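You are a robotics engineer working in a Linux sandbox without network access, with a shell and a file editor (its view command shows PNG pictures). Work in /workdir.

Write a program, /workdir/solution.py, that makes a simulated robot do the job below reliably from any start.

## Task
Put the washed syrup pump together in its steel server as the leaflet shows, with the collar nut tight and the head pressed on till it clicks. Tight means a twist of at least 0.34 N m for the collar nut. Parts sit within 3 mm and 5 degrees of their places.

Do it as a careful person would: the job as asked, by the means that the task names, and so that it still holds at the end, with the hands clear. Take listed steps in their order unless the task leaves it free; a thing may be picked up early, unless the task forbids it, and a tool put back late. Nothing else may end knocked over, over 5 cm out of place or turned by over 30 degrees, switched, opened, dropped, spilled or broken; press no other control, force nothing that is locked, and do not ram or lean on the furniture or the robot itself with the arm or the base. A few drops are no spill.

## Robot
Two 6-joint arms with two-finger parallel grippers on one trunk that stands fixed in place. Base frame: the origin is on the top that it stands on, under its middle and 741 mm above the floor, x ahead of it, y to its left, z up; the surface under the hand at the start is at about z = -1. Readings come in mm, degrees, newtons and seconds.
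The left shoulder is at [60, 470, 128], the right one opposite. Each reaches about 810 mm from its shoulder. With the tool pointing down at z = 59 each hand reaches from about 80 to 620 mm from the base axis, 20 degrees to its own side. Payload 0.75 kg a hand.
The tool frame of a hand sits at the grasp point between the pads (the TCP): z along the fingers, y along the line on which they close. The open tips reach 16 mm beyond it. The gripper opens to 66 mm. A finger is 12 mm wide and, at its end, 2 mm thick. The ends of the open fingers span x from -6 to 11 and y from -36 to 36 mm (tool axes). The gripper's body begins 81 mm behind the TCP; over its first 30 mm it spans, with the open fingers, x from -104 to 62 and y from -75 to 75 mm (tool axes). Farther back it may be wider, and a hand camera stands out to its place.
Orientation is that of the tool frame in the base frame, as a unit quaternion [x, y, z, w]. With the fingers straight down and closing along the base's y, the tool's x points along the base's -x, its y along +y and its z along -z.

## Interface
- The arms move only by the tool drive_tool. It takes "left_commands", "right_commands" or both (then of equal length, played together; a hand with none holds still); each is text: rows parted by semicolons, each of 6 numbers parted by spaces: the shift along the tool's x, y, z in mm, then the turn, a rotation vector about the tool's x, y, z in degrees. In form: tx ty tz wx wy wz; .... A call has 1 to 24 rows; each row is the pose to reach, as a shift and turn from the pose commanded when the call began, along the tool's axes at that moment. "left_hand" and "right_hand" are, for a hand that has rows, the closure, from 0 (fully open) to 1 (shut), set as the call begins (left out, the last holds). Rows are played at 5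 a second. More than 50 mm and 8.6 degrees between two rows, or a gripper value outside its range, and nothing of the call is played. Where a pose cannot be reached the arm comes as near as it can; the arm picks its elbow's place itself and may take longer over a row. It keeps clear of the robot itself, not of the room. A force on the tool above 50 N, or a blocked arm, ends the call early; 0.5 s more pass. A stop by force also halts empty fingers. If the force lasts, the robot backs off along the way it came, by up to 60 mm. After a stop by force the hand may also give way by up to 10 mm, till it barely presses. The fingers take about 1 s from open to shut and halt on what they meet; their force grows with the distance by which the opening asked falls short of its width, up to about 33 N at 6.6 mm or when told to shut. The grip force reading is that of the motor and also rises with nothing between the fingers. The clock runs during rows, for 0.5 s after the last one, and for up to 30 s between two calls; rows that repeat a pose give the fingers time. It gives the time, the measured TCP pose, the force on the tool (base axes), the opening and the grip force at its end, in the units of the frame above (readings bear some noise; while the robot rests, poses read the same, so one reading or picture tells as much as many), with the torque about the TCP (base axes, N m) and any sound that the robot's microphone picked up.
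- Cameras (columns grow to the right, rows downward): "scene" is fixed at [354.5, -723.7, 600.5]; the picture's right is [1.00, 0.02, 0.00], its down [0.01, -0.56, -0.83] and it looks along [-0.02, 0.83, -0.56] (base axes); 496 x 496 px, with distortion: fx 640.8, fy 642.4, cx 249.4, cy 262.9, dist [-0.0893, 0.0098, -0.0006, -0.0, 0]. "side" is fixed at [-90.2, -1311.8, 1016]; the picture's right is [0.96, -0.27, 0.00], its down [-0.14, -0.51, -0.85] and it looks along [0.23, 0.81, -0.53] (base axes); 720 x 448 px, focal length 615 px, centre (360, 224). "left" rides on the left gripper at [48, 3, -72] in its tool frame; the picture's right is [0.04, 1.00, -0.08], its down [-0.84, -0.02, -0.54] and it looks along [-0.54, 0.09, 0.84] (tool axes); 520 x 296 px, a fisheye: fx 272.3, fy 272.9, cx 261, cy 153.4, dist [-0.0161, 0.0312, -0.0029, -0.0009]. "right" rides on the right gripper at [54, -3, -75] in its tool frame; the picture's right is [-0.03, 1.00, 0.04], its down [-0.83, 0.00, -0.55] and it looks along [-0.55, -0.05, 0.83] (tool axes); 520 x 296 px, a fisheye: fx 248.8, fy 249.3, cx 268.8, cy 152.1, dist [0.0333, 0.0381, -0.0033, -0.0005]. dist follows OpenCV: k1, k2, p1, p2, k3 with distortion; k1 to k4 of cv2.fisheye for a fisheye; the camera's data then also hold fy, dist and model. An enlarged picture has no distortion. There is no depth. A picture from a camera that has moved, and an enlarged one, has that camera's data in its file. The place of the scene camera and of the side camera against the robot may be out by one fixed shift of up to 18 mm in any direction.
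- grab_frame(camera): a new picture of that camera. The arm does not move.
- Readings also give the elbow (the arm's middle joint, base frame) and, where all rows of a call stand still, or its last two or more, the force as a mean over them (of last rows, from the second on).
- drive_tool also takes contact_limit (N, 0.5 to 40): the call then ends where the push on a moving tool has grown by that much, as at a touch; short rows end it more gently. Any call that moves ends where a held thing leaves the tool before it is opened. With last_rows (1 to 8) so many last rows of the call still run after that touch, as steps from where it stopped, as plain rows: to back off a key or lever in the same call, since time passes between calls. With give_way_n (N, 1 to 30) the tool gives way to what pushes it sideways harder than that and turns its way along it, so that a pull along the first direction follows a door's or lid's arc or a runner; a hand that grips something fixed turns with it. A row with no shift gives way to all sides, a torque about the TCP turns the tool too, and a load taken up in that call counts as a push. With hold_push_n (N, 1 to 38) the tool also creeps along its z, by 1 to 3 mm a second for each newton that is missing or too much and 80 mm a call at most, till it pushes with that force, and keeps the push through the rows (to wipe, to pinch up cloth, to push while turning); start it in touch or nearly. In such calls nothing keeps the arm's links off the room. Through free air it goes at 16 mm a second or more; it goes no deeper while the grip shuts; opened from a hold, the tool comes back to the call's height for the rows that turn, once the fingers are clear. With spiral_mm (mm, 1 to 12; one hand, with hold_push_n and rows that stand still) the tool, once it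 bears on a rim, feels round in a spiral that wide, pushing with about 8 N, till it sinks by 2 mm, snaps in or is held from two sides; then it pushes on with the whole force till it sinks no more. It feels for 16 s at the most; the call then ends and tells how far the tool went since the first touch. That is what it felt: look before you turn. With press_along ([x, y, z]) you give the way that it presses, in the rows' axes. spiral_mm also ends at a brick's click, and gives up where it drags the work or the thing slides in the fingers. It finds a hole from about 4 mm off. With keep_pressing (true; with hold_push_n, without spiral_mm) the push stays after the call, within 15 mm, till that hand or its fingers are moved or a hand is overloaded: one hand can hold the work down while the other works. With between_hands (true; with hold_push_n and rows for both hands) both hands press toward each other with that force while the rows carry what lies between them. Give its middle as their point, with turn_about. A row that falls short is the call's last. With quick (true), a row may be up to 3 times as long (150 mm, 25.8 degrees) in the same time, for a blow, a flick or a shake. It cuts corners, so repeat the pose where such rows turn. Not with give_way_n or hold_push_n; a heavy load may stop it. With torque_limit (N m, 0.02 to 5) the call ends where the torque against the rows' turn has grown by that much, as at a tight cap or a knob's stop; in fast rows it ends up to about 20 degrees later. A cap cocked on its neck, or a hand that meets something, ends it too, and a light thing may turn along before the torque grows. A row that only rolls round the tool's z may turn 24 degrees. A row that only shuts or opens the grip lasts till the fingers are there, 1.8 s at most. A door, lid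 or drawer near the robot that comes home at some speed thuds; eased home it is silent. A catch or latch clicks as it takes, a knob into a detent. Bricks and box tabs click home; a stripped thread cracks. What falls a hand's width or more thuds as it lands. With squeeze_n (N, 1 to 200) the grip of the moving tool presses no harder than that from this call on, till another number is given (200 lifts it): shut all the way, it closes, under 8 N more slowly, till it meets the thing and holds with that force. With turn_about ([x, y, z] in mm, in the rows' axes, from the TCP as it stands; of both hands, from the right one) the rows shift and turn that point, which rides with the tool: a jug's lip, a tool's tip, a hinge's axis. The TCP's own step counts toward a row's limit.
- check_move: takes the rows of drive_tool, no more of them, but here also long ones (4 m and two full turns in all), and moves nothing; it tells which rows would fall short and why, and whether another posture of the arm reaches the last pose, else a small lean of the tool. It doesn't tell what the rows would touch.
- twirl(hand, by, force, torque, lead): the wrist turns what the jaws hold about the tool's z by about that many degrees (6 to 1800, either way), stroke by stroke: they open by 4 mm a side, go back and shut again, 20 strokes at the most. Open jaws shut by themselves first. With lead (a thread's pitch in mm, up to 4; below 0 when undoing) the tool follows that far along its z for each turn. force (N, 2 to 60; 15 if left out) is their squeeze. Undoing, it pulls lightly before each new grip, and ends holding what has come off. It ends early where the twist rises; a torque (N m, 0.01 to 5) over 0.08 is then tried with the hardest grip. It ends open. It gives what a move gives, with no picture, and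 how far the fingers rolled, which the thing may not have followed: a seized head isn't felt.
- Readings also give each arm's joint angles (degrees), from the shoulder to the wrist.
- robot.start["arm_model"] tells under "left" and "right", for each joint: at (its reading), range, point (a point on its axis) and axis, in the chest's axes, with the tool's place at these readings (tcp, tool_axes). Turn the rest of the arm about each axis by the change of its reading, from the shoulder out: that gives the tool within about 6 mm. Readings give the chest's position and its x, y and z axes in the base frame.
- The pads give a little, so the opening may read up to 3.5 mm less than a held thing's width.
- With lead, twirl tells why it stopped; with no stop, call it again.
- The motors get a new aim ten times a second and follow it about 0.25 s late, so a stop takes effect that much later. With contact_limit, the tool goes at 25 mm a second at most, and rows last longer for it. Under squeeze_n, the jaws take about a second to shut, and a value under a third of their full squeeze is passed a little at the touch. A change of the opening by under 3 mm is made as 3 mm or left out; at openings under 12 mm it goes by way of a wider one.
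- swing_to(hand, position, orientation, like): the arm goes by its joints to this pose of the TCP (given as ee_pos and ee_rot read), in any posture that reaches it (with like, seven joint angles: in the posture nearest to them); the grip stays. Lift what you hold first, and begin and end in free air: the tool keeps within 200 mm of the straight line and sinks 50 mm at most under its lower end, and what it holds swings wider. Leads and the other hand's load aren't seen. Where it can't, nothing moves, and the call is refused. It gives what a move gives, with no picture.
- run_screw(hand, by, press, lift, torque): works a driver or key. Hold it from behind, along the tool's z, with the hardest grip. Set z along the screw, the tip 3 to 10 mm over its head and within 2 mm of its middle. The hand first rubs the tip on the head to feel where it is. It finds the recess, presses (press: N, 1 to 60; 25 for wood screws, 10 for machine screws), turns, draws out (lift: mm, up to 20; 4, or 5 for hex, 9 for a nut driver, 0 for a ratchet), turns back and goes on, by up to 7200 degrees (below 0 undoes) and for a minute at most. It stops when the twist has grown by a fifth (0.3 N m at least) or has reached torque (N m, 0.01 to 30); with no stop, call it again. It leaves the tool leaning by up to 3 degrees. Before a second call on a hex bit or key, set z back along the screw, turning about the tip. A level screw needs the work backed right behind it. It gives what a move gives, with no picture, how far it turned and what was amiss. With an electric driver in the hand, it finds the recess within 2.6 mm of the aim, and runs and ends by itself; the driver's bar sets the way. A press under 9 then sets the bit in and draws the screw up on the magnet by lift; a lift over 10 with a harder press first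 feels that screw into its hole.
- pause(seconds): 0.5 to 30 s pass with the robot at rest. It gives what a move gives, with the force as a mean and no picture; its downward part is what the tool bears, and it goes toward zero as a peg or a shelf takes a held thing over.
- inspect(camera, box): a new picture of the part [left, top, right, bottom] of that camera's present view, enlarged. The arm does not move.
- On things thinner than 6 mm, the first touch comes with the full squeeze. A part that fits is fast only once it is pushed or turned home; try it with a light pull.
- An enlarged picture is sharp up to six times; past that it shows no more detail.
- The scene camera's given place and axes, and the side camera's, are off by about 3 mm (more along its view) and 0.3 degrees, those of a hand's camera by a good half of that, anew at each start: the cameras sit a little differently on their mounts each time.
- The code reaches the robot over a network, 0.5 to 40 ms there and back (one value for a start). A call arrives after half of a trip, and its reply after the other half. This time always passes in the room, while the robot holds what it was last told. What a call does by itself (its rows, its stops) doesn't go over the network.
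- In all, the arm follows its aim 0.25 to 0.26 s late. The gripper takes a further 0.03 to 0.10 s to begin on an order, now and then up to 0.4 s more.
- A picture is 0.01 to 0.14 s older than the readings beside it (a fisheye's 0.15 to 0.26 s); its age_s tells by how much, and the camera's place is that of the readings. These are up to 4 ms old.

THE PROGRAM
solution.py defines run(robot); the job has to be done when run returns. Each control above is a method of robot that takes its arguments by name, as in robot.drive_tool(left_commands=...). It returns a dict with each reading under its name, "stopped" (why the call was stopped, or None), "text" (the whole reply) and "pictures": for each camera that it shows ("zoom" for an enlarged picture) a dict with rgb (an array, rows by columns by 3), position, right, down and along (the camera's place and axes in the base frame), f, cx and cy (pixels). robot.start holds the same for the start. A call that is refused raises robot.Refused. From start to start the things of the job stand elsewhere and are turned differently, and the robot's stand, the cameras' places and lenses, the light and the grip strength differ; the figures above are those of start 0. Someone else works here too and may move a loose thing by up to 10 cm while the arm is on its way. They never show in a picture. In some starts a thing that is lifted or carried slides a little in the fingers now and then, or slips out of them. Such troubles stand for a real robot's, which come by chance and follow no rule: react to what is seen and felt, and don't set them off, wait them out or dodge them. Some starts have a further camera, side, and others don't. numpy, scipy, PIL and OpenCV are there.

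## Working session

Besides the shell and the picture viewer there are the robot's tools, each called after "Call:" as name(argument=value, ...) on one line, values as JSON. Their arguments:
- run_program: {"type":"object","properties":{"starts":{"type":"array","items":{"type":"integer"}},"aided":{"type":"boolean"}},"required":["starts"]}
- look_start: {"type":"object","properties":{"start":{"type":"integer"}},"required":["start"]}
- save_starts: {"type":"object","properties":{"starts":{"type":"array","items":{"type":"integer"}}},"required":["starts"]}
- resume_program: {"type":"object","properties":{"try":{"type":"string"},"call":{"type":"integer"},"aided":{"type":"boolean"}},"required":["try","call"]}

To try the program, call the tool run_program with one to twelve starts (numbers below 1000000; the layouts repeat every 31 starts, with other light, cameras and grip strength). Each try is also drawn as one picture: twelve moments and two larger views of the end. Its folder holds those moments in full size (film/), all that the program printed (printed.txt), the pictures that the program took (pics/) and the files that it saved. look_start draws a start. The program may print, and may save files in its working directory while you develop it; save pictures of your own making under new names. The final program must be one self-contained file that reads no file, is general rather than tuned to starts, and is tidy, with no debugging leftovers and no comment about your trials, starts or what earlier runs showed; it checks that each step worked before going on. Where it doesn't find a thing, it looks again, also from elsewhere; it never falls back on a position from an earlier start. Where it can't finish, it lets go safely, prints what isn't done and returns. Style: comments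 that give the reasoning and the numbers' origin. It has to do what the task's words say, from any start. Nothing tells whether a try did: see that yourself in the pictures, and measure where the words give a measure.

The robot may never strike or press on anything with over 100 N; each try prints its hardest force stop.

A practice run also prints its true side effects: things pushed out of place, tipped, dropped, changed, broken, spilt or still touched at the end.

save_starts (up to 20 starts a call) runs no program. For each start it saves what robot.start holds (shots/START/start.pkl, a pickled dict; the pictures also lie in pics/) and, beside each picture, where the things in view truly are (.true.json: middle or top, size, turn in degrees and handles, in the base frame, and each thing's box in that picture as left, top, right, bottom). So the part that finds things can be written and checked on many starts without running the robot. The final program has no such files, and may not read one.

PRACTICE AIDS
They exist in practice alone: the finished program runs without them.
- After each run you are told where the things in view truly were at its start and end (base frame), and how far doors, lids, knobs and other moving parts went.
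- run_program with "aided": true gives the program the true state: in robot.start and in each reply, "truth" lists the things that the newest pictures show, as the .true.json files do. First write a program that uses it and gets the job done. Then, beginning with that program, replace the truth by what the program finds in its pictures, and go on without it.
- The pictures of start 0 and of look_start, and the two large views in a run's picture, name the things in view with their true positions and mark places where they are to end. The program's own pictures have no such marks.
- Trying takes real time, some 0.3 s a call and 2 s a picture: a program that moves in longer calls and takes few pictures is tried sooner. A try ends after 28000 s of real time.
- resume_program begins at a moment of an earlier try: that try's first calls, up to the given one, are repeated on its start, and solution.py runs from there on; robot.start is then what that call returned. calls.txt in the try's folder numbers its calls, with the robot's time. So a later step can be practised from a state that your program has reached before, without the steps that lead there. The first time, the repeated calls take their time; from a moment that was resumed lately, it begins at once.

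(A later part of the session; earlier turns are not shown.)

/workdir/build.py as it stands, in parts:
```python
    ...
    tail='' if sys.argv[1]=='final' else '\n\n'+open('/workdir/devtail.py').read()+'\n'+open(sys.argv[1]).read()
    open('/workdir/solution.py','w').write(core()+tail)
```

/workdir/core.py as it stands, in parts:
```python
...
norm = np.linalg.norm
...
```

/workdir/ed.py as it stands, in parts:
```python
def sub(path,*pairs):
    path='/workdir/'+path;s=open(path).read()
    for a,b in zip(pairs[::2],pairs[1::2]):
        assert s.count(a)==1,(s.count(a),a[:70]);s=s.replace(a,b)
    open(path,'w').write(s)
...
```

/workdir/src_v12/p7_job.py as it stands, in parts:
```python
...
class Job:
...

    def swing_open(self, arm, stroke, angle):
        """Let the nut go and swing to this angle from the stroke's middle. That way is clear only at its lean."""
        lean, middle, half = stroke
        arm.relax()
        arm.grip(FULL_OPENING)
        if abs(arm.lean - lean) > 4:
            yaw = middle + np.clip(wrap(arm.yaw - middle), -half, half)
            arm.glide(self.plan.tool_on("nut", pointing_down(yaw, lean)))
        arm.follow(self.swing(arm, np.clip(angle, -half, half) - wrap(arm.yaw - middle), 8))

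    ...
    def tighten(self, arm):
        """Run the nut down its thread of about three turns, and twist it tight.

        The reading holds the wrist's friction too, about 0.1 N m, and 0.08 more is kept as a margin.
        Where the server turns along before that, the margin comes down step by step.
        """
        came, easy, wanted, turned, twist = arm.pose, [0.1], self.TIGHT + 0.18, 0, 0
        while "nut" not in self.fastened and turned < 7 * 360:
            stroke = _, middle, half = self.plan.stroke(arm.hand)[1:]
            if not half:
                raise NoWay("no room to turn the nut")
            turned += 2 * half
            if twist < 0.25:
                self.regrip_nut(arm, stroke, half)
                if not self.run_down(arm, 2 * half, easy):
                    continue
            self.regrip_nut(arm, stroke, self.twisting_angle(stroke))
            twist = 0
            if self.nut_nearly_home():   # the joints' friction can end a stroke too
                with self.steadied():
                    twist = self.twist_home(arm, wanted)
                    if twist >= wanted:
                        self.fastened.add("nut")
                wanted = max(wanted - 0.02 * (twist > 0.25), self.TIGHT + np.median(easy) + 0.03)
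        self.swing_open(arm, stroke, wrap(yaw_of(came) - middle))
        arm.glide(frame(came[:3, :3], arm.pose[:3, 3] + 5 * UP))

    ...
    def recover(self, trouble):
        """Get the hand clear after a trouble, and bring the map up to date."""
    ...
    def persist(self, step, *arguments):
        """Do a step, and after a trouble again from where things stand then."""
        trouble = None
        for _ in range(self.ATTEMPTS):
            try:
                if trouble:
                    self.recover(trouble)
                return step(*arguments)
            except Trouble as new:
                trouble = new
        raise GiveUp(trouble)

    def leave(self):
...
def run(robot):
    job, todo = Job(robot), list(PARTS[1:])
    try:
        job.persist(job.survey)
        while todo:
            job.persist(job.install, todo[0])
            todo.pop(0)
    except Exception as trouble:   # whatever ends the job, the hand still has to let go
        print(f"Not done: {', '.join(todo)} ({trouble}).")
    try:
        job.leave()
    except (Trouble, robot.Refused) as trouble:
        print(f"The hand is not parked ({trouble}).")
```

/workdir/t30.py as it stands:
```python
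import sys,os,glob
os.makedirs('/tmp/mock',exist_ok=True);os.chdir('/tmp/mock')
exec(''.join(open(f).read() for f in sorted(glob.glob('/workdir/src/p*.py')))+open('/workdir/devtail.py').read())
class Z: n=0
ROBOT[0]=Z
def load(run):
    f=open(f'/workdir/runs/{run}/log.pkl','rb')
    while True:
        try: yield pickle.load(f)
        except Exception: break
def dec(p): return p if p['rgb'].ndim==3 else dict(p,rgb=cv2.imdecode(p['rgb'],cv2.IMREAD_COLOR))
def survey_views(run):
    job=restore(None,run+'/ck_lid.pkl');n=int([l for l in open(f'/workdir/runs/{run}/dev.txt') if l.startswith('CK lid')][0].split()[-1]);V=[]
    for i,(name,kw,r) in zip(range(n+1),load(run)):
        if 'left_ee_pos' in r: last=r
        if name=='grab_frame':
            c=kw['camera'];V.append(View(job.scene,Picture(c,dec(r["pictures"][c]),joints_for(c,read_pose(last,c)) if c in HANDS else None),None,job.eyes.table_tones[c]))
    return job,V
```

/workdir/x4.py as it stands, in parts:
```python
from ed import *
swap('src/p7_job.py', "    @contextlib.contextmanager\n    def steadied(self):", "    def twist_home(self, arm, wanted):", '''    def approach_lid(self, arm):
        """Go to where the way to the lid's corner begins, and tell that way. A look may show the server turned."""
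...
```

Call:
run_program(starts=[319,320,321,322,323,324,325,326,327], aided=true)

```text
start 319: the program ran to its end; ended at 1114 s after 784 calls; force stops 0; side effects: none; picture: runs/061_start319/film.png
truly, at the start (base frame, mm): syrup server middle [404.0, -166.0, 41.0], turned 116.0 degrees; server lid middle [348.0, 72.0, 8.0], turned 87.0 degrees; pump cylinder middle [388.0, -61.0, 42.0], turned 29.0 degrees; valve ball middle [494.0, 17.0, 0.0], turned 125.0 degrees; pump spring middle [296.0, -32.0, 15.0], turned -83.0 degrees; pump plunger middle [475.0, 164.0, 43.0], turned 90.0 degrees; portion ring middle [155.0, -242.0, 1.0], turned -99.0 degrees; valve ball middle [164.0, 121.0, 0.0], turned 164.0 degrees; collar nut middle [109.0, -46.0, 5.0], turned 113.0 degrees; pump head middle [286.0, -286.0, 8.0], turned -104.0 degrees; ball rest middle [235.0, -33.0, -2.0], turned -76.0 degrees; letter tile middle [348.0, 238.0, 1.0], turned -137.0 degrees; letter tile middle [248.0, 249.0, 1.0], turned -65.0 degrees; scrap tray middle [216.0, -396.0, 4.0], turned -84.0 degrees; letter tile middle [394.0, 329.0, 1.0], turned -27.0 degrees; letter tile middle [486.0, 301.0, 1.0], turned -66.0 degrees
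truly, at the end (base frame, mm): syrup server middle [404.0, -164.0, 41.0], turned 113.0 degrees; server lid middle [404.0, -165.0, 95.0], turned 23.0 degrees; pump cylinder middle [404.0, -164.0, 70.0], turned -32.0 degrees; valve ball middle [404.0, -164.0, 164.0], turned 119.0 degrees; pump spring middle [405.0, -164.0, 54.0], turned -95.0 degrees; pump plunger middle [404.0, -164.0, 124.0], turned 41.0 degrees; portion ring middle [404.0, -164.0, 128.0], turned -123.0 degrees; collar nut middle [404.0, -165.0, 111.0], turned 34.0 degrees; pump head middle [383.0, -173.0, 174.0], turned -67.0 degrees; leaflet middle [516.0, -579.0, 117.0], turned -108.0 degrees; letter board middle [395.0, 645.0, 2.0], turned -94.0 degrees; letter tile middle [213.0, 445.0, 1.0], turned -41.0 degrees; letter tile middle [393.0, 442.0, 1.0], turned -102.0 degrees; letter tile middle [322.0, 395.0, 1.0], turned -77.0 degrees; scrap tray middle [216.0, -396.0, 4.0], turned -84.0 degrees; letter tile middle [218.0, 362.0, 1.0], turned 17.0 degrees
DONE calls 779 cpu 147 z 88.0 off [ 0.91 -0.03] tilt 0.3 yaw 0.3

start 320: the program ran to its end; ended at 1131 s after 798 calls; force stops 0; side effects: none; picture: runs/061_start320/film.png
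truly, at the start (base frame, mm): syrup server middle [389.0, -122.0, 48.0], turned 111.0 degrees; server lid middle [299.0, 75.0, 14.0], turned 7.0 degrees; pump cylinder middle [463.0, -6.0, 49.0], turned -97.0 degrees; valve ball middle [504.0, -53.0, 6.0], turned -90.0 degrees; pump spring middle [518.0, 106.0, 21.0], turned -102.0 degrees; pump plunger middle [235.0, -181.0, 50.0], turned 107.0 degrees; portion ring middle [454.0, -345.0, 6.0], turned -2.0 degrees; valve ball middle [494.0, 71.0, 6.0], turned -45.0 degrees; collar nut middle [423.0, -241.0, 11.0], turned -9.0 degrees; pump head middle [249.0, -286.0, 14.0], turned -12.0 degrees; letter board middle [292.0, 645.0, 8.0], turned -73.0 degrees; letter tile middle [428.0, 447.0, 6.0], turned -112.0 degrees; letter tile middle [344.0, 418.0, 6.0], turned -62.0 degrees; scrap tray middle [298.0, -407.0, 10.0], turned -143.0 degrees; ball rest middle [268.0, -87.0, 3.0], turned -83.0 degrees; letter tile middle [375.0, 348.0, 6.0], turned -4.0 degrees
truly, at the end (base frame, mm): syrup server middle [389.0, -122.0, 48.0], turned 111.0 degrees; server lid middle [390.0, -122.0, 104.0], turned 21.0 degrees; pump cylinder middle [390.0, -122.0, 78.0], turned -100.0 degrees; valve ball middle [390.0, -122.0, 176.0], turned 174.0 degrees; pump spring middle [391.0, -121.0, 61.0], turned -106.0 degrees; pump plunger middle [390.0, -122.0, 134.0], turned 94.0 degrees; portion ring middle [390.0, -123.0, 139.0], turned 119.0 degrees; collar nut middle [390.0, -122.0, 121.0], turned 142.0 degrees; pump head middle [367.0, -131.0, 185.0], turned -69.0 degrees; letter board middle [292.0, 645.0, 8.0], turned -73.0 degrees; leaflet middle [539.0, -573.0, 125.0], turned -80.0 degrees; scrap tray middle [298.0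, -407.0, 10.0], turned -143.0 degrees; letter tile middle [344.0, 418.0, 6.0], turned -62.0 degrees; letter tile middle [181.0, 406.0, 6.0], turned -77.0 degrees; letter tile middle [428.0, 447.0, 6.0], turned -112.0 degrees; letter tile middle [285.0, 348.0, 6.0], turned -39.0 degrees
#58 None TROUBLE the lid is not where it was
DONE calls 793 cpu 151 z 88.3 off [ 0.8  -0.29] tilt 1.0 yaw -0.0

start 321: the program ran to its end; ended at 1105 s after 771 calls; force stops 0; side effects: none; picture: runs/061_start321/film.png
truly, at the start (base frame, mm): syrup server middle [412.0, -96.0, 40.0], turned 109.0 degrees; server lid middle [447.0, 228.0, 7.0], turned -130.0 degrees; pump cylinder middle [241.0, 163.0, 41.0], turned -5.0 degrees; valve ball middle [487.0, -256.0, -2.0], turned 138.0 degrees; pump spring middle [411.0, 17.0, 13.0], turned -85.0 degrees; pump plunger middle [521.0, -51.0, 42.0], turned 18.0 degrees; portion ring middle [499.0, -171.0, -2.0], turned 171.0 degrees; valve ball middle [444.0, -212.0, -2.0], turned -156.0 degrees; collar nut middle [388.0, -217.0, 3.0], turned 180.0 degrees; pump head middle [228.0, -196.0, 6.0], turned 139.0 degrees; ball rest middle [281.0, -44.0, -5.0], turned -82.0 degrees; letter tile middle [289.0, 291.0, -1.0], turned -103.0 degrees; letter tile middle [217.0, 293.0, -1.0], turned -76.0 degrees; letter tile middle [376.0, 340.0, -1.0], turned 23.0 degrees; scrap tray middle [296.0, -395.0, 2.0], turned -57.0 degrees; leaflet middle [670.0, -17.0, 123.0], turned -86.0 degrees
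truly, at the end (base frame, mm): syrup server middle [412.0, -95.0, 40.0], turned 108.0 degrees; server lid middle [413.0, -94.0, 96.0], turned 108.0 degrees; pump cylinder middle [413.0, -95.0, 70.0], turned -34.0 degrees; valve ball middle [413.0, -95.0, 168.0], turned 128.0 degrees; pump plunger middle [413.0, -95.0, 126.0], turned 5.0 degrees; portion ring middle [413.0, -95.0, 130.0], turned 122.0 degrees; valve ball middle [413.0, -95.0, 32.0], turned 65.0 degrees; collar nut middle [413.0, -94.0, 113.0], turned -106.0 degrees; pump head middle [436.0, -88.0, 178.0], turned 108.0 degrees; letter board middle [323.0, 665.0, 0.0], turned -85.0 degrees; letter tile middle [326.0, 440.0, -1.0], turned -32.0 degrees; letter tile middle [198.0, 452.0, -1.0], turned -80.0 degrees; letter tile middle [403.0, 484.0, -1.0], turned -79.0 degrees; scrap tray middle [296.0, -395.0, 2.0], turned -57.0 degrees; letter tile middle [290.0, 375.0, -1.0], turned -97.0 degrees; leaflet middle [564.0, -550.0, 123.0], turned -88.0 degrees
#100 None TROUBLE the lid is not where it was
DONE calls 766 cpu 138 z 87.9 off [1.52 0.87] tilt 0.8 yaw -0.2

start 322: the program ran to its end; ended at 1268 s after 916 calls; force stops 0; side effects: none; picture: runs/061_start322/film.png
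truly, at the start (base frame, mm): syrup server middle [388.0, -160.0, 49.0], turned -4.0 degrees; server lid middle [421.0, 48.0, 15.0], turned -175.0 degrees; pump cylinder middle [523.0, -95.0, 50.0], turned 153.0 degrees; valve ball middle [447.0, -50.0, 6.0], turned 109.0 degrees; pump spring middle [293.0, 60.0, 21.0], turned -145.0 degrees; pump plunger middle [462.0, -469.0, 51.0], turned -23.0 degrees; portion ring middle [427.0, -334.0, 7.0], turned -178.0 degrees; valve ball middle [239.0, 80.0, 6.0], turned 177.0 degrees; collar nut middle [355.0, -281.0, 11.0], turned -108.0 degrees; pump head middle [253.0, -262.0, 15.0], turned -135.0 degrees; letter tile middle [357.0, 186.0, 7.0], turned -55.0 degrees; ball rest middle [279.0, -163.0, 4.0], turned -85.0 degrees; letter tile middle [205.0, 194.0, 7.0], turned -114.0 degrees; letter tile middle [302.0, 241.0, 7.0], turned -54.0 degrees; scrap tray middle [335.0, -530.0, 11.0], turned -94.0 degrees; letter tile middle [194.0, 267.0, 7.0], turned 53.0 degrees
truly, at the end (base frame, mm): syrup server middle [391.0, -154.0, 49.0], turned -9.0 degrees; server lid middle [391.0, -154.0, 105.0], turned 81.0 degrees; pump cylinder middle [391.0, -154.0, 79.0], turned 148.0 degrees; valve ball middle [391.0, -154.0, 40.0], turned -74.0 degrees; pump spring middle [390.0, -154.0, 62.0], turned -177.0 degrees; pump plunger middle [390.0, -154.0, 134.0], turned 39.0 degrees; portion ring middle [391.0, -154.0, 139.0], turned -152.0 degrees; valve ball middle [390.0, -154.0, 177.0], turned 163.0 degrees; collar nut middle [391.0, -154.0, 121.0], turned 129.0 degrees; pump head middle [366.0, -150.0, 186.0], turned -99.0 degrees; letter board middle [341.0, 589.0, 8.0], turned -101.0 degrees; scrap tray middle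 [335.0, -530.0, 11.0], turned -94.0 degrees; letter tile middle [326.0, 381.0, 7.0], turned -103.0 degrees; letter tile middle [175.0, 381.0, 7.0], turned -107.0 degrees; letter tile middle [482.0, 387.0, 7.0], turned -33.0 degrees; leaflet middle [643.0, -629.0, 139.0], turned -83.0 degrees
#101 None TROUBLE the lid is not where it was
DONE calls 911 cpu 173 z 87.9 off [0.93 0.19] tilt 0.1 yaw -0.0

start 323: the program ran to its end; ended at 1421 s after 1065 calls; force stops 0; side effects: none; picture: runs/061_start323/film.png
truly, at the start (base frame, mm): syrup server middle [441.0, -12.0, 41.0], turned 146.0 degrees; server lid middle [385.0, 259.0, 7.0], turned -75.0 degrees; pump cylinder middle [446.0, 159.0, 42.0], turned -161.0 degrees; valve ball middle [323.0, -10.0, -1.0], turned -49.0 degrees; pump spring middle [502.0, 256.0, 14.0], turned 173.0 degrees; pump plunger middle [306.0, -43.0, 43.0], turned -41.0 degrees; portion ring middle [447.0, -202.0, -1.0], turned -106.0 degrees; valve ball middle [190.0, 39.0, -1.0], turned -28.0 degrees; collar nut middle [389.0, -188.0, 4.0], turned 149.0 degrees; pump head middle [304.0, -191.0, 7.0], turned -7.0 degrees; ball rest middle [269.0, 30.0, -3.0], turned -86.0 degrees; scrap tray middle [223.0, -352.0, 4.0], turned -64.0 degrees; letter tile middle [222.0, 365.0, 0.0], turned -105.0 degrees; letter tile middle [318.0, 394.0, 0.0], turned -76.0 degrees; leaflet middle [687.0, 132.0, 130.0], turned -82.0 degrees; letter tile middle [378.0, 451.0, 0.0], turned 8.0 degrees
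truly, at the end (base frame, mm): syrup server middle [441.0, -12.0, 41.0], turned 146.0 degrees; server lid middle [440.0, -12.0, 96.0], turned -34.0 degrees; pump cylinder middle [439.0, -12.0, 70.0], turned 179.0 degrees; valve ball middle [439.0, -12.0, 32.0], turned -41.0 degrees; pump spring middle [438.0, -11.0, 54.0], turned 155.0 degrees; pump plunger middle [439.0, -12.0, 125.0], turned -52.0 degrees; portion ring middle [440.0, -12.0, 130.0], turned -21.0 degrees; valve ball middle [439.0, -12.0, 167.0], turned -56.0 degrees; collar nut middle [440.0, -12.0, 112.0], turned 80.0 degrees; pump head middle [426.0, -32.0, 176.0], turned -34.0 degrees; letter tile middle [250.0, 539.0, 0.0], turned -118.0 degrees; letter tile middle [367.0, 555.0, 0.0], turned -56.0 degrees; letter tile middle [307.0, 486.0, 0.0], turned -106.0 degrees; letter tile middle [189.0, 498.0, 0.0], turned 24.0 degrees; letter tile middle [378.0, 451.0, 0.0], turned 8.0 degrees; letter tile middle [318.0, 394.0, 0.0], turned -76.0 degrees
#409 None TROUBLE the nut is not where it was
#449 nut TROUBLE the nut has shifted
DONE calls 1059 cpu 162 z 87.8 off [0.25 0.94] tilt 0.9 yaw 0.3

start 324: the program ran to its end; ended at 1151 s after 813 calls; force stops 0; side effects: none; picture: runs/061_start324/film.png
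truly, at the start (base frame, mm): 
truly, at the end (base frame, mm): syrup server middle [412.0, 58.0, 44.0], turned 81.0 degrees; server lid middle [412.0, 59.0, 98.0], turned -9.0 degrees; pump cylinder middle [412.0, 59.0, 73.0], turned 121.0 degrees; valve ball middle [413.0, 59.0, 168.0], turned 74.0 degrees; pump spring middle [413.0, 58.0, 57.0], turned 128.0 degrees; pump plunger middle [413.0, 59.0, 127.0], turned 147.0 degrees; portion ring middle [413.0, 59.0, 131.0], turned 175.0 degrees; valve ball middle [412.0, 59.0, 36.0], turned -70.0 degrees; collar nut middle [412.0, 59.0, 114.0], turned -134.0 degrees; pump head middle [389.0, 62.0, 177.0], turned -98.0 degrees; letter tile middle [266.0, 567.0, 4.0], turned -107.0 degrees; letter tile middle [279.0, 498.0, 4.0], turned -1.0 degrees; letter tile middle [347.0, 528.0, 4.0], turned -55.0 degrees; letter tile middle [225.0, 439.0, 4.0], turned -47.0 degrees; letter tile middle [442.0, 576.0, 4.0], turned -90.0 degrees; letter tile middle [330.0, 405.0, 4.0], turned -101.0 degrees
DONE calls 808 cpu 124 z 88.8 off [-0.01 -1.74] tilt 1.2 yaw 1.4

start 325: the program ran to its end; ended at 1008 s after 740 calls; force stops 0; side effects: none; picture: runs/061_start325/film.png
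truly, at the start (base frame, mm): syrup server middle [358.0, 201.0, 38.0], turned -87.0 degrees; server lid middle [272.0, 439.0, 5.0], turned -40.0 degrees; pump cylinder middle [403.0, -10.0, 39.0], turned -103.0 degrees; pump spring middle [496.0, 522.0, 11.0], turned 82.0 degrees; pump plunger middle [418.0, 343.0, 39.0], turned -128.0 degrees; portion ring middle [157.0, 231.0, -3.0], turned -19.0 degrees; valve ball middle [126.0, 64.0, -3.0], turned -108.0 degrees; collar nut middle [332.0, -133.0, 2.0], turned 90.0 degrees; pump head middle [246.0, 2.0, 5.0], turned -69.0 degrees; leaflet middle [509.0, -296.0, 124.0], turned -90.0 degrees; ball rest middle [246.0, 213.0, -5.0], turned -93.0 degrees; letter tile middle [229.0, 568.0, -2.0], turned -83.0 degrees; letter tile middle [362.0, 557.0, -2.0], turned -128.0 degrees; letter tile middle [290.0, 614.0, -2.0], turned -140.0 degrees; letter tile middle [411.0, 607.0, -2.0], turned 17.0 degrees; letter tile middle [175.0, 635.0, -2.0], turned -34.0 degrees
truly, at the end (base frame, mm): syrup server middle [370.0, 196.0, 38.0], turned -100.0 degrees; server lid middle [370.0, 195.0, 91.0], turned -100.0 degrees; pump cylinder middle [370.0, 195.0, 66.0], turned -72.0 degrees; pump spring middle [371.0, 196.0, 50.0], turned 14.0 degrees; pump plunger middle [370.0, 195.0, 119.0], turned -165.0 degrees; portion ring middle [371.0, 195.0, 124.0], turned 7.0 degrees; collar nut middle [370.0, 195.0, 107.0], turned 152.0 degrees; pump head middle [348.0, 199.0, 169.0], turned -100.0 degrees; letter tile middle [290.0, 614.0, -2.0], turned -140.0 degrees; letter tile middle [229.0, 568.0, -2.0], turned -83.0 degrees; letter tile middle [362.0, 557.0, -2.0], turned -128.0 degrees; letter tile middle [175.0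, 635.0, -2.0], turned -34.0 degrees; letter tile middle [411.0, 607.0, -2.0], turned 17.0 degrees; letter tile middle [359.0, 705.0, -2.0], turned -76.0 degrees; letter tile middle [215.0, 718.0, -2.0], turned -51.0 degrees; letter tile middle [479.0, 629.0, -2.0], turned -51.0 degrees
#296 None TROUBLE the nut is not where it was
DONE calls 735 cpu 133 z 88.3 off [ 1.66 -0.81] tilt 0.6 yaw 0.1

start 326: the program ran to its end; ended at 1260 s after 908 calls; force stops 0; side effects: none; picture: runs/061_start326/film.png
truly, at the start (base frame, mm): syrup server middle [393.0, 36.0, 45.0], turned 13.0 degrees; server lid middle [320.0, 348.0, 12.0], turned 25.0 degrees; pump cylinder middle [210.0, 317.0, 46.0], turned 134.0 degrees; valve ball middle [348.0, 195.0, 3.0], turned 153.0 degrees; pump spring middle [308.0, 191.0, 18.0], turned 129.0 degrees; pump plunger middle [480.0, 174.0, 47.0], turned 109.0 degrees; portion ring middle [148.0, 94.0, 4.0], turned -136.0 degrees; collar nut middle [304.0, -53.0, 8.0], turned 29.0 degrees; pump head middle [468.0, -123.0, 12.0], turned 80.0 degrees; leaflet middle [575.0, -388.0, 120.0], turned -124.0 degrees; scrap tray middle [271.0, -264.0, 7.0], turned -92.0 degrees; ball rest middle [241.0, 109.0, 1.0], turned -87.0 degrees; letter tile middle [221.0, 430.0, 4.0], turned -52.0 degrees; letter tile middle [289.0, 491.0, 4.0], turned -101.0 degrees; letter tile middle [377.0, 494.0, 4.0], turned 50.0 degrees; letter tile middle [184.0, 520.0, 4.0], turned 51.0 degrees
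truly, at the end (base frame, mm): syrup server middle [398.0, 31.0, 45.0], turned 9.0 degrees; server lid middle [398.0, 30.0, 100.0], turned 9.0 degrees; pump cylinder middle [398.0, 30.0, 74.0], turned 127.0 degrees; pump spring middle [398.0, 32.0, 58.0], turned 127.0 degrees; pump plunger middle [398.0, 30.0, 129.0], turned 92.0 degrees; portion ring middle [399.0, 30.0, 134.0], turned -112.0 degrees; valve ball middle [398.0, 30.0, 171.0], turned 175.0 degrees; collar nut middle [398.0, 30.0, 116.0], turned 135.0 degrees; pump head middle [422.0, 34.0, 180.0], turned 98.0 degrees; letter tile middle [281.0, 564.0, 4.0], turned -70.0 degrees; letter tile middle [324.0, 626.0, 4.0], turned -91.0 degrees; letter tile middle [289.0, 491.0, 4.0], turned -101.0 degrees; letter tile middle [219.0, 625.0, 4.0], turned -89.0 degrees; letter tile middle [184.0, 520.0, 4.0], turned 51.0 degrees; letter tile middle [377.0, 494.0, 4.0], turned 50.0 degrees; letter tile middle [221.0, 430.0, 4.0], turned -52.0 degrees
DONE calls 902 cpu 136 z 87.9 off [1.16 0.73] tilt 0.1 yaw -0.6

start 327: the program ran to its end; ended at 1201 s after 846 calls; force stops 0; side effects: none; picture: runs/061_start327/film.png
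truly, at the start (base frame, mm): syrup server middle [436.0, 75.0, 39.0], turned -80.0 degrees; server lid middle [205.0, 281.0, 6.0], turned -71.0 degrees; pump cylinder middle [515.0, -45.0, 40.0], turned -112.0 degrees; valve ball middle [376.0, 242.0, -2.0], turned -67.0 degrees; pump spring middle [386.0, 159.0, 13.0], turned -82.0 degrees; pump plunger middle [338.0, 187.0, 41.0], turned -36.0 degrees; portion ring middle [127.0, -3.0, -2.0], turned 162.0 degrees; valve ball middle [341.0, -163.0, -2.0], turned -100.0 degrees; collar nut middle [399.0, -93.0, 3.0], turned 149.0 degrees; pump head middle [295.0, -30.0, 6.0], turned 171.0 degrees; ball rest middle [276.0, 123.0, -4.0], turned -130.0 degrees; scrap tray middle [277.0, -226.0, 2.0], turned -119.0 degrees; leaflet middle [648.0, 199.0, 133.0], turned -90.0 degrees; letter tile middle [304.0, 487.0, -1.0], turned -97.0 degrees; letter tile middle [202.0, 476.0, -1.0], turned -86.0 degrees; leaflet middle [556.0, -368.0, 133.0], turned -90.0 degrees
truly, at the end (base frame, mm): syrup server middle [441.0, 71.0, 39.0], turned -90.0 degrees; server lid middle [442.0, 70.0, 93.0], turned -90.0 degrees; pump cylinder middle [442.0, 70.0, 68.0], turned -89.0 degrees; valve ball middle [443.0, 70.0, 162.0], turned -92.0 degrees; pump spring middle [443.0, 69.0, 52.0], turned 21.0 degrees; pump plunger middle [443.0, 70.0, 121.0], turned -61.0 degrees; portion ring middle [442.0, 70.0, 126.0], turned -133.0 degrees; valve ball middle [442.0, 70.0, 31.0], turned 29.0 degrees; collar nut middle [442.0, 70.0, 109.0], turned 120.0 degrees; pump head middle [442.0, 93.0, 171.0], turned -179.0 degrees; letter tile middle [294.0, 568.0, -1.0], turned -90.0 degrees; letter tile middle [224.0, 545.0, -1.0], turned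 -6.0 degrees; letter tile middle [329.0, 626.0, -1.0], turned -110.0 degrees; letter tile middle [243.0, 638.0, -1.0], turned -35.0 degrees; letter tile middle [362.0, 554.0, -1.0], turned 6.0 degrees; letter tile middle [304.0, 487.0, -1.0], turned -97.0 degrees
#70 lid TROUBLE stopped in row 6 (left hand): the held thing left the tool; the commanded pose is now the 
#111 lid TROUBLE stopped in row 5 (left hand): the held thing left the tool; the commanded pose is now the 
#288 inlet ball TROUBLE the inlet ball is not where it was
DONE calls 841 cpu 167 z 88.1 off [ 1.88 -1.46] tilt 0.3 yaw 0.7
```

```bash
cd /workdir && cat > t74.py <<'E'
exec(open('/workdir/t30.py').read())
for run in sys.argv[1:]:
    srv=None;seen={}
    for i,(n,kw,r) in enumerate(load(run)):
        T=r.get('truth') or []
        for t in T:
            if t['name']=='syrup server': srv=np.array(t['centre'])
        for t in T:
            if t['name']=='valve ball' and srv is not None:
                d=np.array(t['centre'])-srv
                if norm(d[:2])<60 and d[2]<135: seen['in' if d[2]<30 else 'out']=(i,d)
            if t['name']=='pump spring' and srv is not None: seen['spr']=(i,np.array(t['centre'])-srv,t['tilt'])
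    tw=[l.split()[-1] for l in open(f'/workdir/runs/{run}/dev.txt') if 'twist_home' in l]
    print(run,seen,tw)
E
python3 t74.py $(cd runs; ls -d 060_* 061_*)
```

```text
060_start310 {'spr': (791, array([ 1.,  1., 13.]), 0), 'out': (791, array([  1.,   1., 128.])), 'in': (791, array([ 1.,  0., -8.]))} ['0.60']
060_start311 {'spr': (875, array([ 0.,  1., 13.]), 0), 'out': (875, array([  1.,   0., 126.])), 'in': (875, array([ 1.,  1., -8.]))} ['0.52']
060_start312 {'spr': (791, array([ 0.,  1., 12.]), 0), 'out': (791, array([  1.,   0., 121.])), 'in': (791, array([ 1.,  1., -8.]))} ['0.53']
060_start313 {'spr': (801, array([-1.,  0., 13.]), 0), 'out': (801, array([  0.,   0., 130.])), 'in': (801, array([-1.,  0., -9.]))} ['0.60']
060_start314 {'spr': (721, array([-1.,  1., 13.]), 0), 'out': (721, array([  0.,   0., 124.])), 'in': (721, array([ 0.,  0., -8.]))} ['0.56']
060_start315 {'spr': (654, array([ 1.,  2., 13.]), 0), 'out': (638, array([  1.,   1., 126.])), 'in': (240, array([ 1.,  1., -8.]))} ['0.06', '0.57']
060_start316 {'spr': (846, array([ 1., -1., 13.]), 0), 'out': (846, array([  0.,   0., 127.])), 'in': (846, array([ 1.,  0., -9.]))} ['0.56']
060_start317 {'spr': (894, array([ 0.,  0., 13.]), 0), 'out': (894, array([  0.,   1., 129.])), 'in': (894, array([ 1.,  1., -9.]))} ['0.52']
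060_start318 {'spr': (842, array([-1.,  0., 13.]), 0), 'out': (842, array([  1.,  -1., 123.])), 'in': (842, array([ 0.,  0., -8.]))} ['0.52']
061_start319 {'spr': (784, array([ 1.,  0., 13.]), 0), 'out': (784, array([  0.,   0., 123.])), 'in': (784, array([ 0.,  0., -8.]))} ['0.52']
061_start320 {'spr': (798, array([ 2.,  1., 13.]), 0), 'out': (798, array([  1.,   0., 128.])), 'in': (798, array([ 1.,  0., -8.]))} ['0.55']
061_start321 {'spr': (771, array([ 1., -1., 14.]), 0), 'out': (771, array([  1.,   0., 128.])), 'in': (771, array([ 1.,  0., -8.]))} ['0.54']
061_start322 {'spr': (916, array([-1.,  0., 13.]), 0), 'out': (916, array([ -1.,   0., 128.])), 'in': (916, array([ 0.,  0., -9.]))} ['0.54']
061_start323 {'spr': (1065, array([-3.,  1., 13.]), 0), 'out': (1065, array([ -2.,   0., 126.])), 'in': (1065, array([-2.,  0., -9.]))} ['0.04', '0.53']
061_start324 {'spr': (813, array([ 1.,  0., 13.]), 0), 'in': (813, array([ 0.,  1., -8.])), 'out': (813, array([  1.,   1., 124.]))} ['0.55']
061_start325 {'spr': (740, array([ 1.,  0., 12.]), 0), 'out': (724, array([  2.,  -2., 122.])), 'in': (245, array([ 1., -1., -9.]))} ['0.52']
061_start326 {'spr': (908, array([ 0.,  1., 13.]), 0), 'out': (908, array([  0.,  -1., 126.])), 'in': (501, array([-1.,  1., -8.]))} ['0.07', '0.05', '0.52']
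061_start327 {'spr': (846, array([ 2., -2., 13.]), 0), 'out': (846, array([  2.,  -1., 123.])), 'in': (846, array([ 1., -1., -8.]))} ['0.55']
```

```bash
cd /workdir && for r in 321 322; do grep -v confirm runs/061_start$r/dev.txt | grep -B9 -A4 TROUBLE | cut -c1-180; echo; done; grep -v confirm runs/061_start323/dev.txt | grep -B14 -A14 "TROUBLE nut" | cut -c1-180; echo;  grep -v confirm runs/061_start327/dev.txt | grep -B8 -A8 "TROUBLE" | cut -c1-180
```

```text
#71 stand_for left lid (array([168.,  40.,   0.]), -76, 0) 
  #76 l lid:88/247/0.6 hea:92/172/1.5
#86 press firm True miss [-0.15 -0.39  4.05 -0.4  -0.04 -0.02] F [-1.3, 1.0, 9.1] 
  #91 l lid:88/255/0.3
#91 set_down lid  
#91 direct lid ('right', -267, 15, 0) 
  #100 r lid:13/235/0.7!
#100 take raised Lost('the lid is not where it was')
#100 fetch raised Lost('the lid is not where it was')
TROUBLE None the lid is not where it was
  #110 r lid:91/248/1.1 cyl:80/46/0.8
#110 bears_out lid (array([165.18,  87.59,  -7.75]), 0) 
#110 find lid True 
#110 server_shift None 

#73 stand_for left lid (array([200., -24.,   0.]), -74, 0) 
  #78 l lid:86/243/0.6 hea:80/171/1.8 plu:69/147/1.6 nut:84/85/1.4 ser:85/48/1.7
#87 press firm True miss [ 0.46 -2.09  3.81 -0.63 -0.07  0.14] F [-1.6, 0.5, 9.2] 
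  #92 l lid:89/258/0.8 hea:84/172/1.1 nut:92/85/1.4 plu:67/82/0.8
#92 set_down lid  
#92 direct lid ('right', 42, 10, 0) 
  #101 r lid:0/252/0.5!
#101 take raised Lost('the lid is not where it was')
#101 fetch raised Lost('the lid is not where it was')
TROUBLE None the lid is not where it was
  #124 r lid:88/266/1.5
#124 bears_out lid (array([111.48, -56.93,  -3.42]), 0) 
#124 find lid True 
#124 server_shift None 

  #431 r nut:90/142/0.5
  #438 r nut:84/136/0.5
#438 take nut right open 51.6 lean/twist [ 20.5 -42. ] mid [5.   0.11 9.2 ] 
#438 fetch nut  
  #442 r nut:75/130/4.4 cyl:89/55/1.3 plu:88/56/0.6
  #443 r cyl:68/135/0.6 nut:88/130/0.8 plu:61/119/1.3 lid:71/66/2.1
  #444 r nut:86/130/0.4 cyl:84/120/0.6 plu:91/119/1.4 lid:74/62/1.7
#444 check_mouth nut off [-15.35  43.57  37.68] tilt 7.9 lean 12.9 mid [ 6.54  0.04 10.93] 
  #447 r nut:84/130/0.3 lid:75/59/1.3 plu:41/32/1.7!
#447 check_mouth nut off [-17.59   0.62  21.75] tilt 0.4 lean 12.9 mid [ 6.54  0.04 10.92] 
  #449 r nut:75/130/1.2 cyl:90/68/1.7 lid:76/45/1.6 plu:35/37/1.6!
#449 check_mouth nut off [-8.12 -0.89 16.57] tilt 2.5 lean 12.8 mid [ 6.65  0.06 10.75] 
#449 enter raised Trouble('the nut has shifted')
#449 seat raised Trouble('the nut has shifted')
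TROUBLE nut the nut has shifted
#452 direct nut ('right', 74, 20, 0) 
#452 stand_for right nut (array([184., -40.,   0.]), 74, 0) 
  #456 r nut:86/130/0.6
#463 press firm True miss [ 2.09  1.44  4.27  0.41 -0.06 -0.29] F [0.7, 1.4, 13.0] 
  #468 r nut:84/140/0.9
#468 set_down nut  
#468 direct nut ('right', 74, 20, 0) 
  #473 r nut:88/144/2.5
  #475 r nut:90/142/1.5
  #477 r nut:88/142/2.8
  #483 r nut:77/133/0.6
#483 take nut right open 51.0 lean/twist [ 20.  -42.3] mid [3.61 0.16 8.69] 
#483 fetch nut  cpu15
  #486 r nut:86/133/0.4 cyl:80/65/0.9 plu:50/56/1.2

#51 server_shift None cpu11
#51 drag_server  cpu11
#51 direct lid ('left', 22, 20, 0) 
  #59 l lid:84/242/2.3
  #61 l lid:84/242/0.9
#70 heard None stopped stopped in row 6 (left hand): the held thing left the tool; the commanded pose is now the measured one
#70 take raised Bump('stopped in row 6 (left hand): the held thing left the tool; the commanded pose is now the measured one')
#70 fetch raised Bump('stopped in row 6 (left hand): the held thing left the tool; the commanded pose is now the measured one')
TROUBLE lid stopped in row 6 (left hand): the held thing left the tool; the commanded pose is now the measured one
#77 find server True 
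#77 server_shift None cpu10
#77 drag_server  cpu10
  #94 l lid:86/253/2.1
#94 bears_out lid (array([205.86, 277.74,  -5.81]), 0) 
#94 find lid True 
#94 direct lid ('left', 37, 20, 0) 
  #100 l lid:81/254/1.6
  #102 l lid:83/246/1.8
  #109 l lid:84/233/0.9
#109 take lid left open 40.9 lean/twist [ 19.8 -19.8] mid [3.32 0.27 8.42] 
#109 fetch lid  cpu21
#111 heard thud stopped stopped in row 5 (left hand): the held thing left the tool; the commanded pose is now the measured one
#111 enter raised Bump('stopped in row 5 (left hand): the held thing left the tool; the commanded pose is now the measured one')
#111 seat raised Bump('stopped in row 5 (left hand): the held thing left the tool; the commanded pose is now the measured one')
TROUBLE lid stopped in row 5 (left hand): the held thing left the tool; the commanded pose is now the measured one
#118 find server True 
#118 server_shift None cpu9
#118 drag_server  cpu9
  #125 l lid:85/266/1.3 plu:90/92/3.8
#125 bears_out lid (array([212.17, 224.57,  -6.15]), 0) 
#125 find lid True 
#125 direct lid ('left', -43, 15, 0) 
  #131 l lid:81/250/1.4 nut:91/148/0.6 plu:88/142/3.5
--
  #283 r inl:89/55/0.3
  #284 r plu:88/176/1.7 cyl:71/159/0.7 ser:96/54/1.0 lid:73/49/1.1
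  #285 r cyl:87/159/1.1 lid:63/60/2.1 inl:65/55/0.3
#285 check_mouth inlet ball off [ 6.32 18.95 19.15] tilt 0.5 lean 33.4 mid [ 4.07  0.09 15.29] 
  #288 r cyl:85/124/0.6 lid:45/56/2.0! inl:36/55/1.8!
#288 check_mouth raised Lost('the inlet ball is not where it was')
#288 enter raised Lost('the inlet ball is not where it was')
#288 seat raised Lost('the inlet ball is not where it was')
TROUBLE inlet ball the inlet ball is not where it was
#291 fetch inlet ball  
  #294 r inl:89/55/1.1
  #295 r plu:87/162/1.1 cyl:73/159/0.3 ser:98/52/1.3 lid:70/46/0.8
  #296 r cyl:84/159/0.9 lid:64/58/1.0 inl:76/55/0.3
#296 check_mouth inlet ball off [ 5.56 19.13 21.81] tilt 0.1 lean 33.3 mid [ 4.65  0.12 16.32] 
  #299 r cyl:91/128/1.0 lid:51/57/1.5 inl:67/55/0.2
#299 check_mouth inlet ball off [ 0.41 -0.41  7.39] tilt 0.1 lean 33.3 mid [ 4.61  0.13 16.35] 
  #301 r cyl:88/108/0.5 lid:61/57/0.9 inl:65/55/0.2
```

```bash
cd /workdir && head -c 900 runs/061_start327/calls.txt; echo; ls runs/061_start327 | grep -v '^v0' ; python3 - <<'E'
from ed import *
sub('src/p7_job.py','''                        self.fastened.add("nut")
''','''                        self.fastened.add("nut")
                        print(f"The nut is tight: the twist reads {twist:.2f} N m.")
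''','''            except Trouble as new:
                trouble = new
''','''            except Trouble as new:
                trouble = new
                print(f"Trying again: {trouble}.")
''','''            todo.pop(0)
''','''            todo.pop(0)
        print("The head has clicked on, and the pump is together.")
''')
E
python3 build.py final; awk 'length>120' solution.py; python3 -m pyflakes solution.py 2>&1 | head; grep -n "#" solution.py | grep -i -E "trial|run[s ]|start[s ]|earlier|debug|todo|seen in" ; python3 - <<'E'
import ast,re
s=open('/workdir/solution.py').read();t=ast.parse(s)
names=set()
for n in ast.walk(t):
    if isinstance(n,(ast.FunctionDef,ast.ClassDef)): names.add(n.name)
    if isinstance(n,ast.Name) and isinstance(n.ctx,ast.Store): names.add(n.id)
    if isinstance(n,ast.Attribute) and isinstance(n.ctx,ast.Store): names.add(n.attr)
    if isinstance(n,ast.alias): names.add(n.asname or n.name)
    if isinstance(n,ast.arg): names.add(n.arg)
print([n for n in names if len(re.findall(r'\b'+n+r'\b',s))<2])
for f in ast.walk(t):
    if isinstance(f,ast.FunctionDef):
        st={n.id for n in ast.walk(f) if isinstance(n,ast.Name) and isinstance(n.ctx,ast.Store)}|{a.arg for a in f.args.args}
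        ld={n.id for n in ast.walk(f) if isinstance(n,ast.Name) and isinstance(n.ctx,ast.Load)}
        if st-ld-{'_','self'}: print(f.name,st-ld-{'_','self'})
print('truth' in s,'open(' in s.replace('swing_open(',''),len(s.splitlines()))
E
```

```text
1 4.4 s drive_tool
2 5.7 s drive_tool
3 9.3 s drive_tool
4 10.6 s drive_tool
5 10.6 s grab_frame
6 11.4 s inspect
7 12.7 s inspect
8 12.9 s inspect
9 13.1 s inspect
10 15.0 s inspect
11 15.4 s inspect
12 16.3 s inspect
13 16.9 s inspect
14 17.9 s inspect
15 18.5 s inspect
16 20.2 s drive_tool
17 22.3 s drive_tool
18 23.7 s drive_tool
19 23.7 s grab_frame
20 25.0 s inspect
21 28.4 s drive_tool
22 29.8 s drive_tool
23 29.8 s grab_frame
24 32.5 s drive_tool
25 33.8 s drive_tool
26 33.8 s grab_frame
27 35.9 s drive_tool
28 37.2 s drive_tool
29 37.2 s grab_frame
30 41.1 s drive_tool
31 42.4 s drive_tool
32 42.4 s grab_frame
33 45.9 s drive_tool
34 47.2 s drive_tool
35 48.7 s drive_tool
36 50.9 s drive_tool
37 52.2 s drive_tool
38 52.2 s grab_frame
39 53.4 s inspect
40 57.0 s drive_tool
41 58.3 s drive_tool
42 58.4 s grab_frame
43 61.0 s drive_tool
44 62.3 s drive_tool
45 62.3 s grab_frame
46 
calls.txt
ck_cylinder.pkl
ck_head.pkl
ck_inletball.pkl
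ck_lid.pkl
ck_nut.pkl
ck_outletball.pkl
ck_plunger.pkl
ck_ring.pkl
ck_spring.pkl
dev.txt
film
film.png
log.pkl
pics
printed.txt
relief.png
solution.py
python3.13: No module named pyflakes
2638:                break   # the pads have slid down, or the nut still runs freely
['__bool__', 'run']
False False 2790
```

```bash
cd /workdir && grep -n "print(" src/p7_job.py && python3 - <<'E'
from ed import *
sub('src/p7_job.py','''                trouble = new
                print(f"Trying again: {trouble}.")
''','''                trouble = new
''','''                if trouble:
                    self.recover(trouble)
''','''                if trouble:
                    print(f"Trying again: {trouble}.")
                    self.recover(trouble)
''')
E
python3 build.py final; tail -48 solution.py; python3 -c "import solution"; rm -rf src_v13; cp -r src src_v13
```

```text
483:            print(f"The {name} shows neither in its seat nor on the table; it is taken to be in.")
651:                        print(f"The nut is tight: the twist reads {twist:.2f} N m.")
742:                print(f"Trying again: {trouble}.")
765:        print("The head has clicked on, and the pump is together.")
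767:        print(f"Not done: {', '.join(todo)} ({trouble}).")
771:        print(f"The hand is not parked ({trouble}).")
    def install(self, name):
        if not self.seated(name):
            self.fetch(name)
            self.seat(name, self.arm)
        self.check_seat(name)
        if not self.seated(name):
            raise Trouble(f"the {name} does not sit right")

    def persist(self, step, *arguments):
        """Do a step, and after a trouble again from where things stand then."""
        trouble = None
        for _ in range(self.ATTEMPTS):
            try:
                if trouble:
                    print(f"Trying again: {trouble}.")
                    self.recover(trouble)
                return step(*arguments)
            except Trouble as new:
                trouble = new
        raise GiveUp(trouble)

    def leave(self):
        """Stand what is still in the hand on the table, unless it is in its seat, and park."""
        self.arm.relax()
        name, arm = self.carried(), self.arm
        if name and not self.entered(name):
            self.set_down(name, arm)
        else:
            self.scene.forget(name)
            arm.grip(min(FULL_OPENING, arm.opening + 18))
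            self.rise(arm, self.scene.table, 60)
        self.park(arm)


def run(robot):
    job, todo = Job(robot), list(PARTS[1:])
    try:
        job.persist(job.survey)
        while todo:
            job.persist(job.install, todo[0])
            todo.pop(0)
        print("The head has clicked on, and the pump is together.")
    except Exception as trouble:   # whatever ends the job, the hand still has to let go
        print(f"Not done: {', '.join(todo)} ({trouble}).")
    try:
        job.leave()
    except (Trouble, robot.Refused) as trouble:
        print(f"The hand is not parked ({trouble}).")
```

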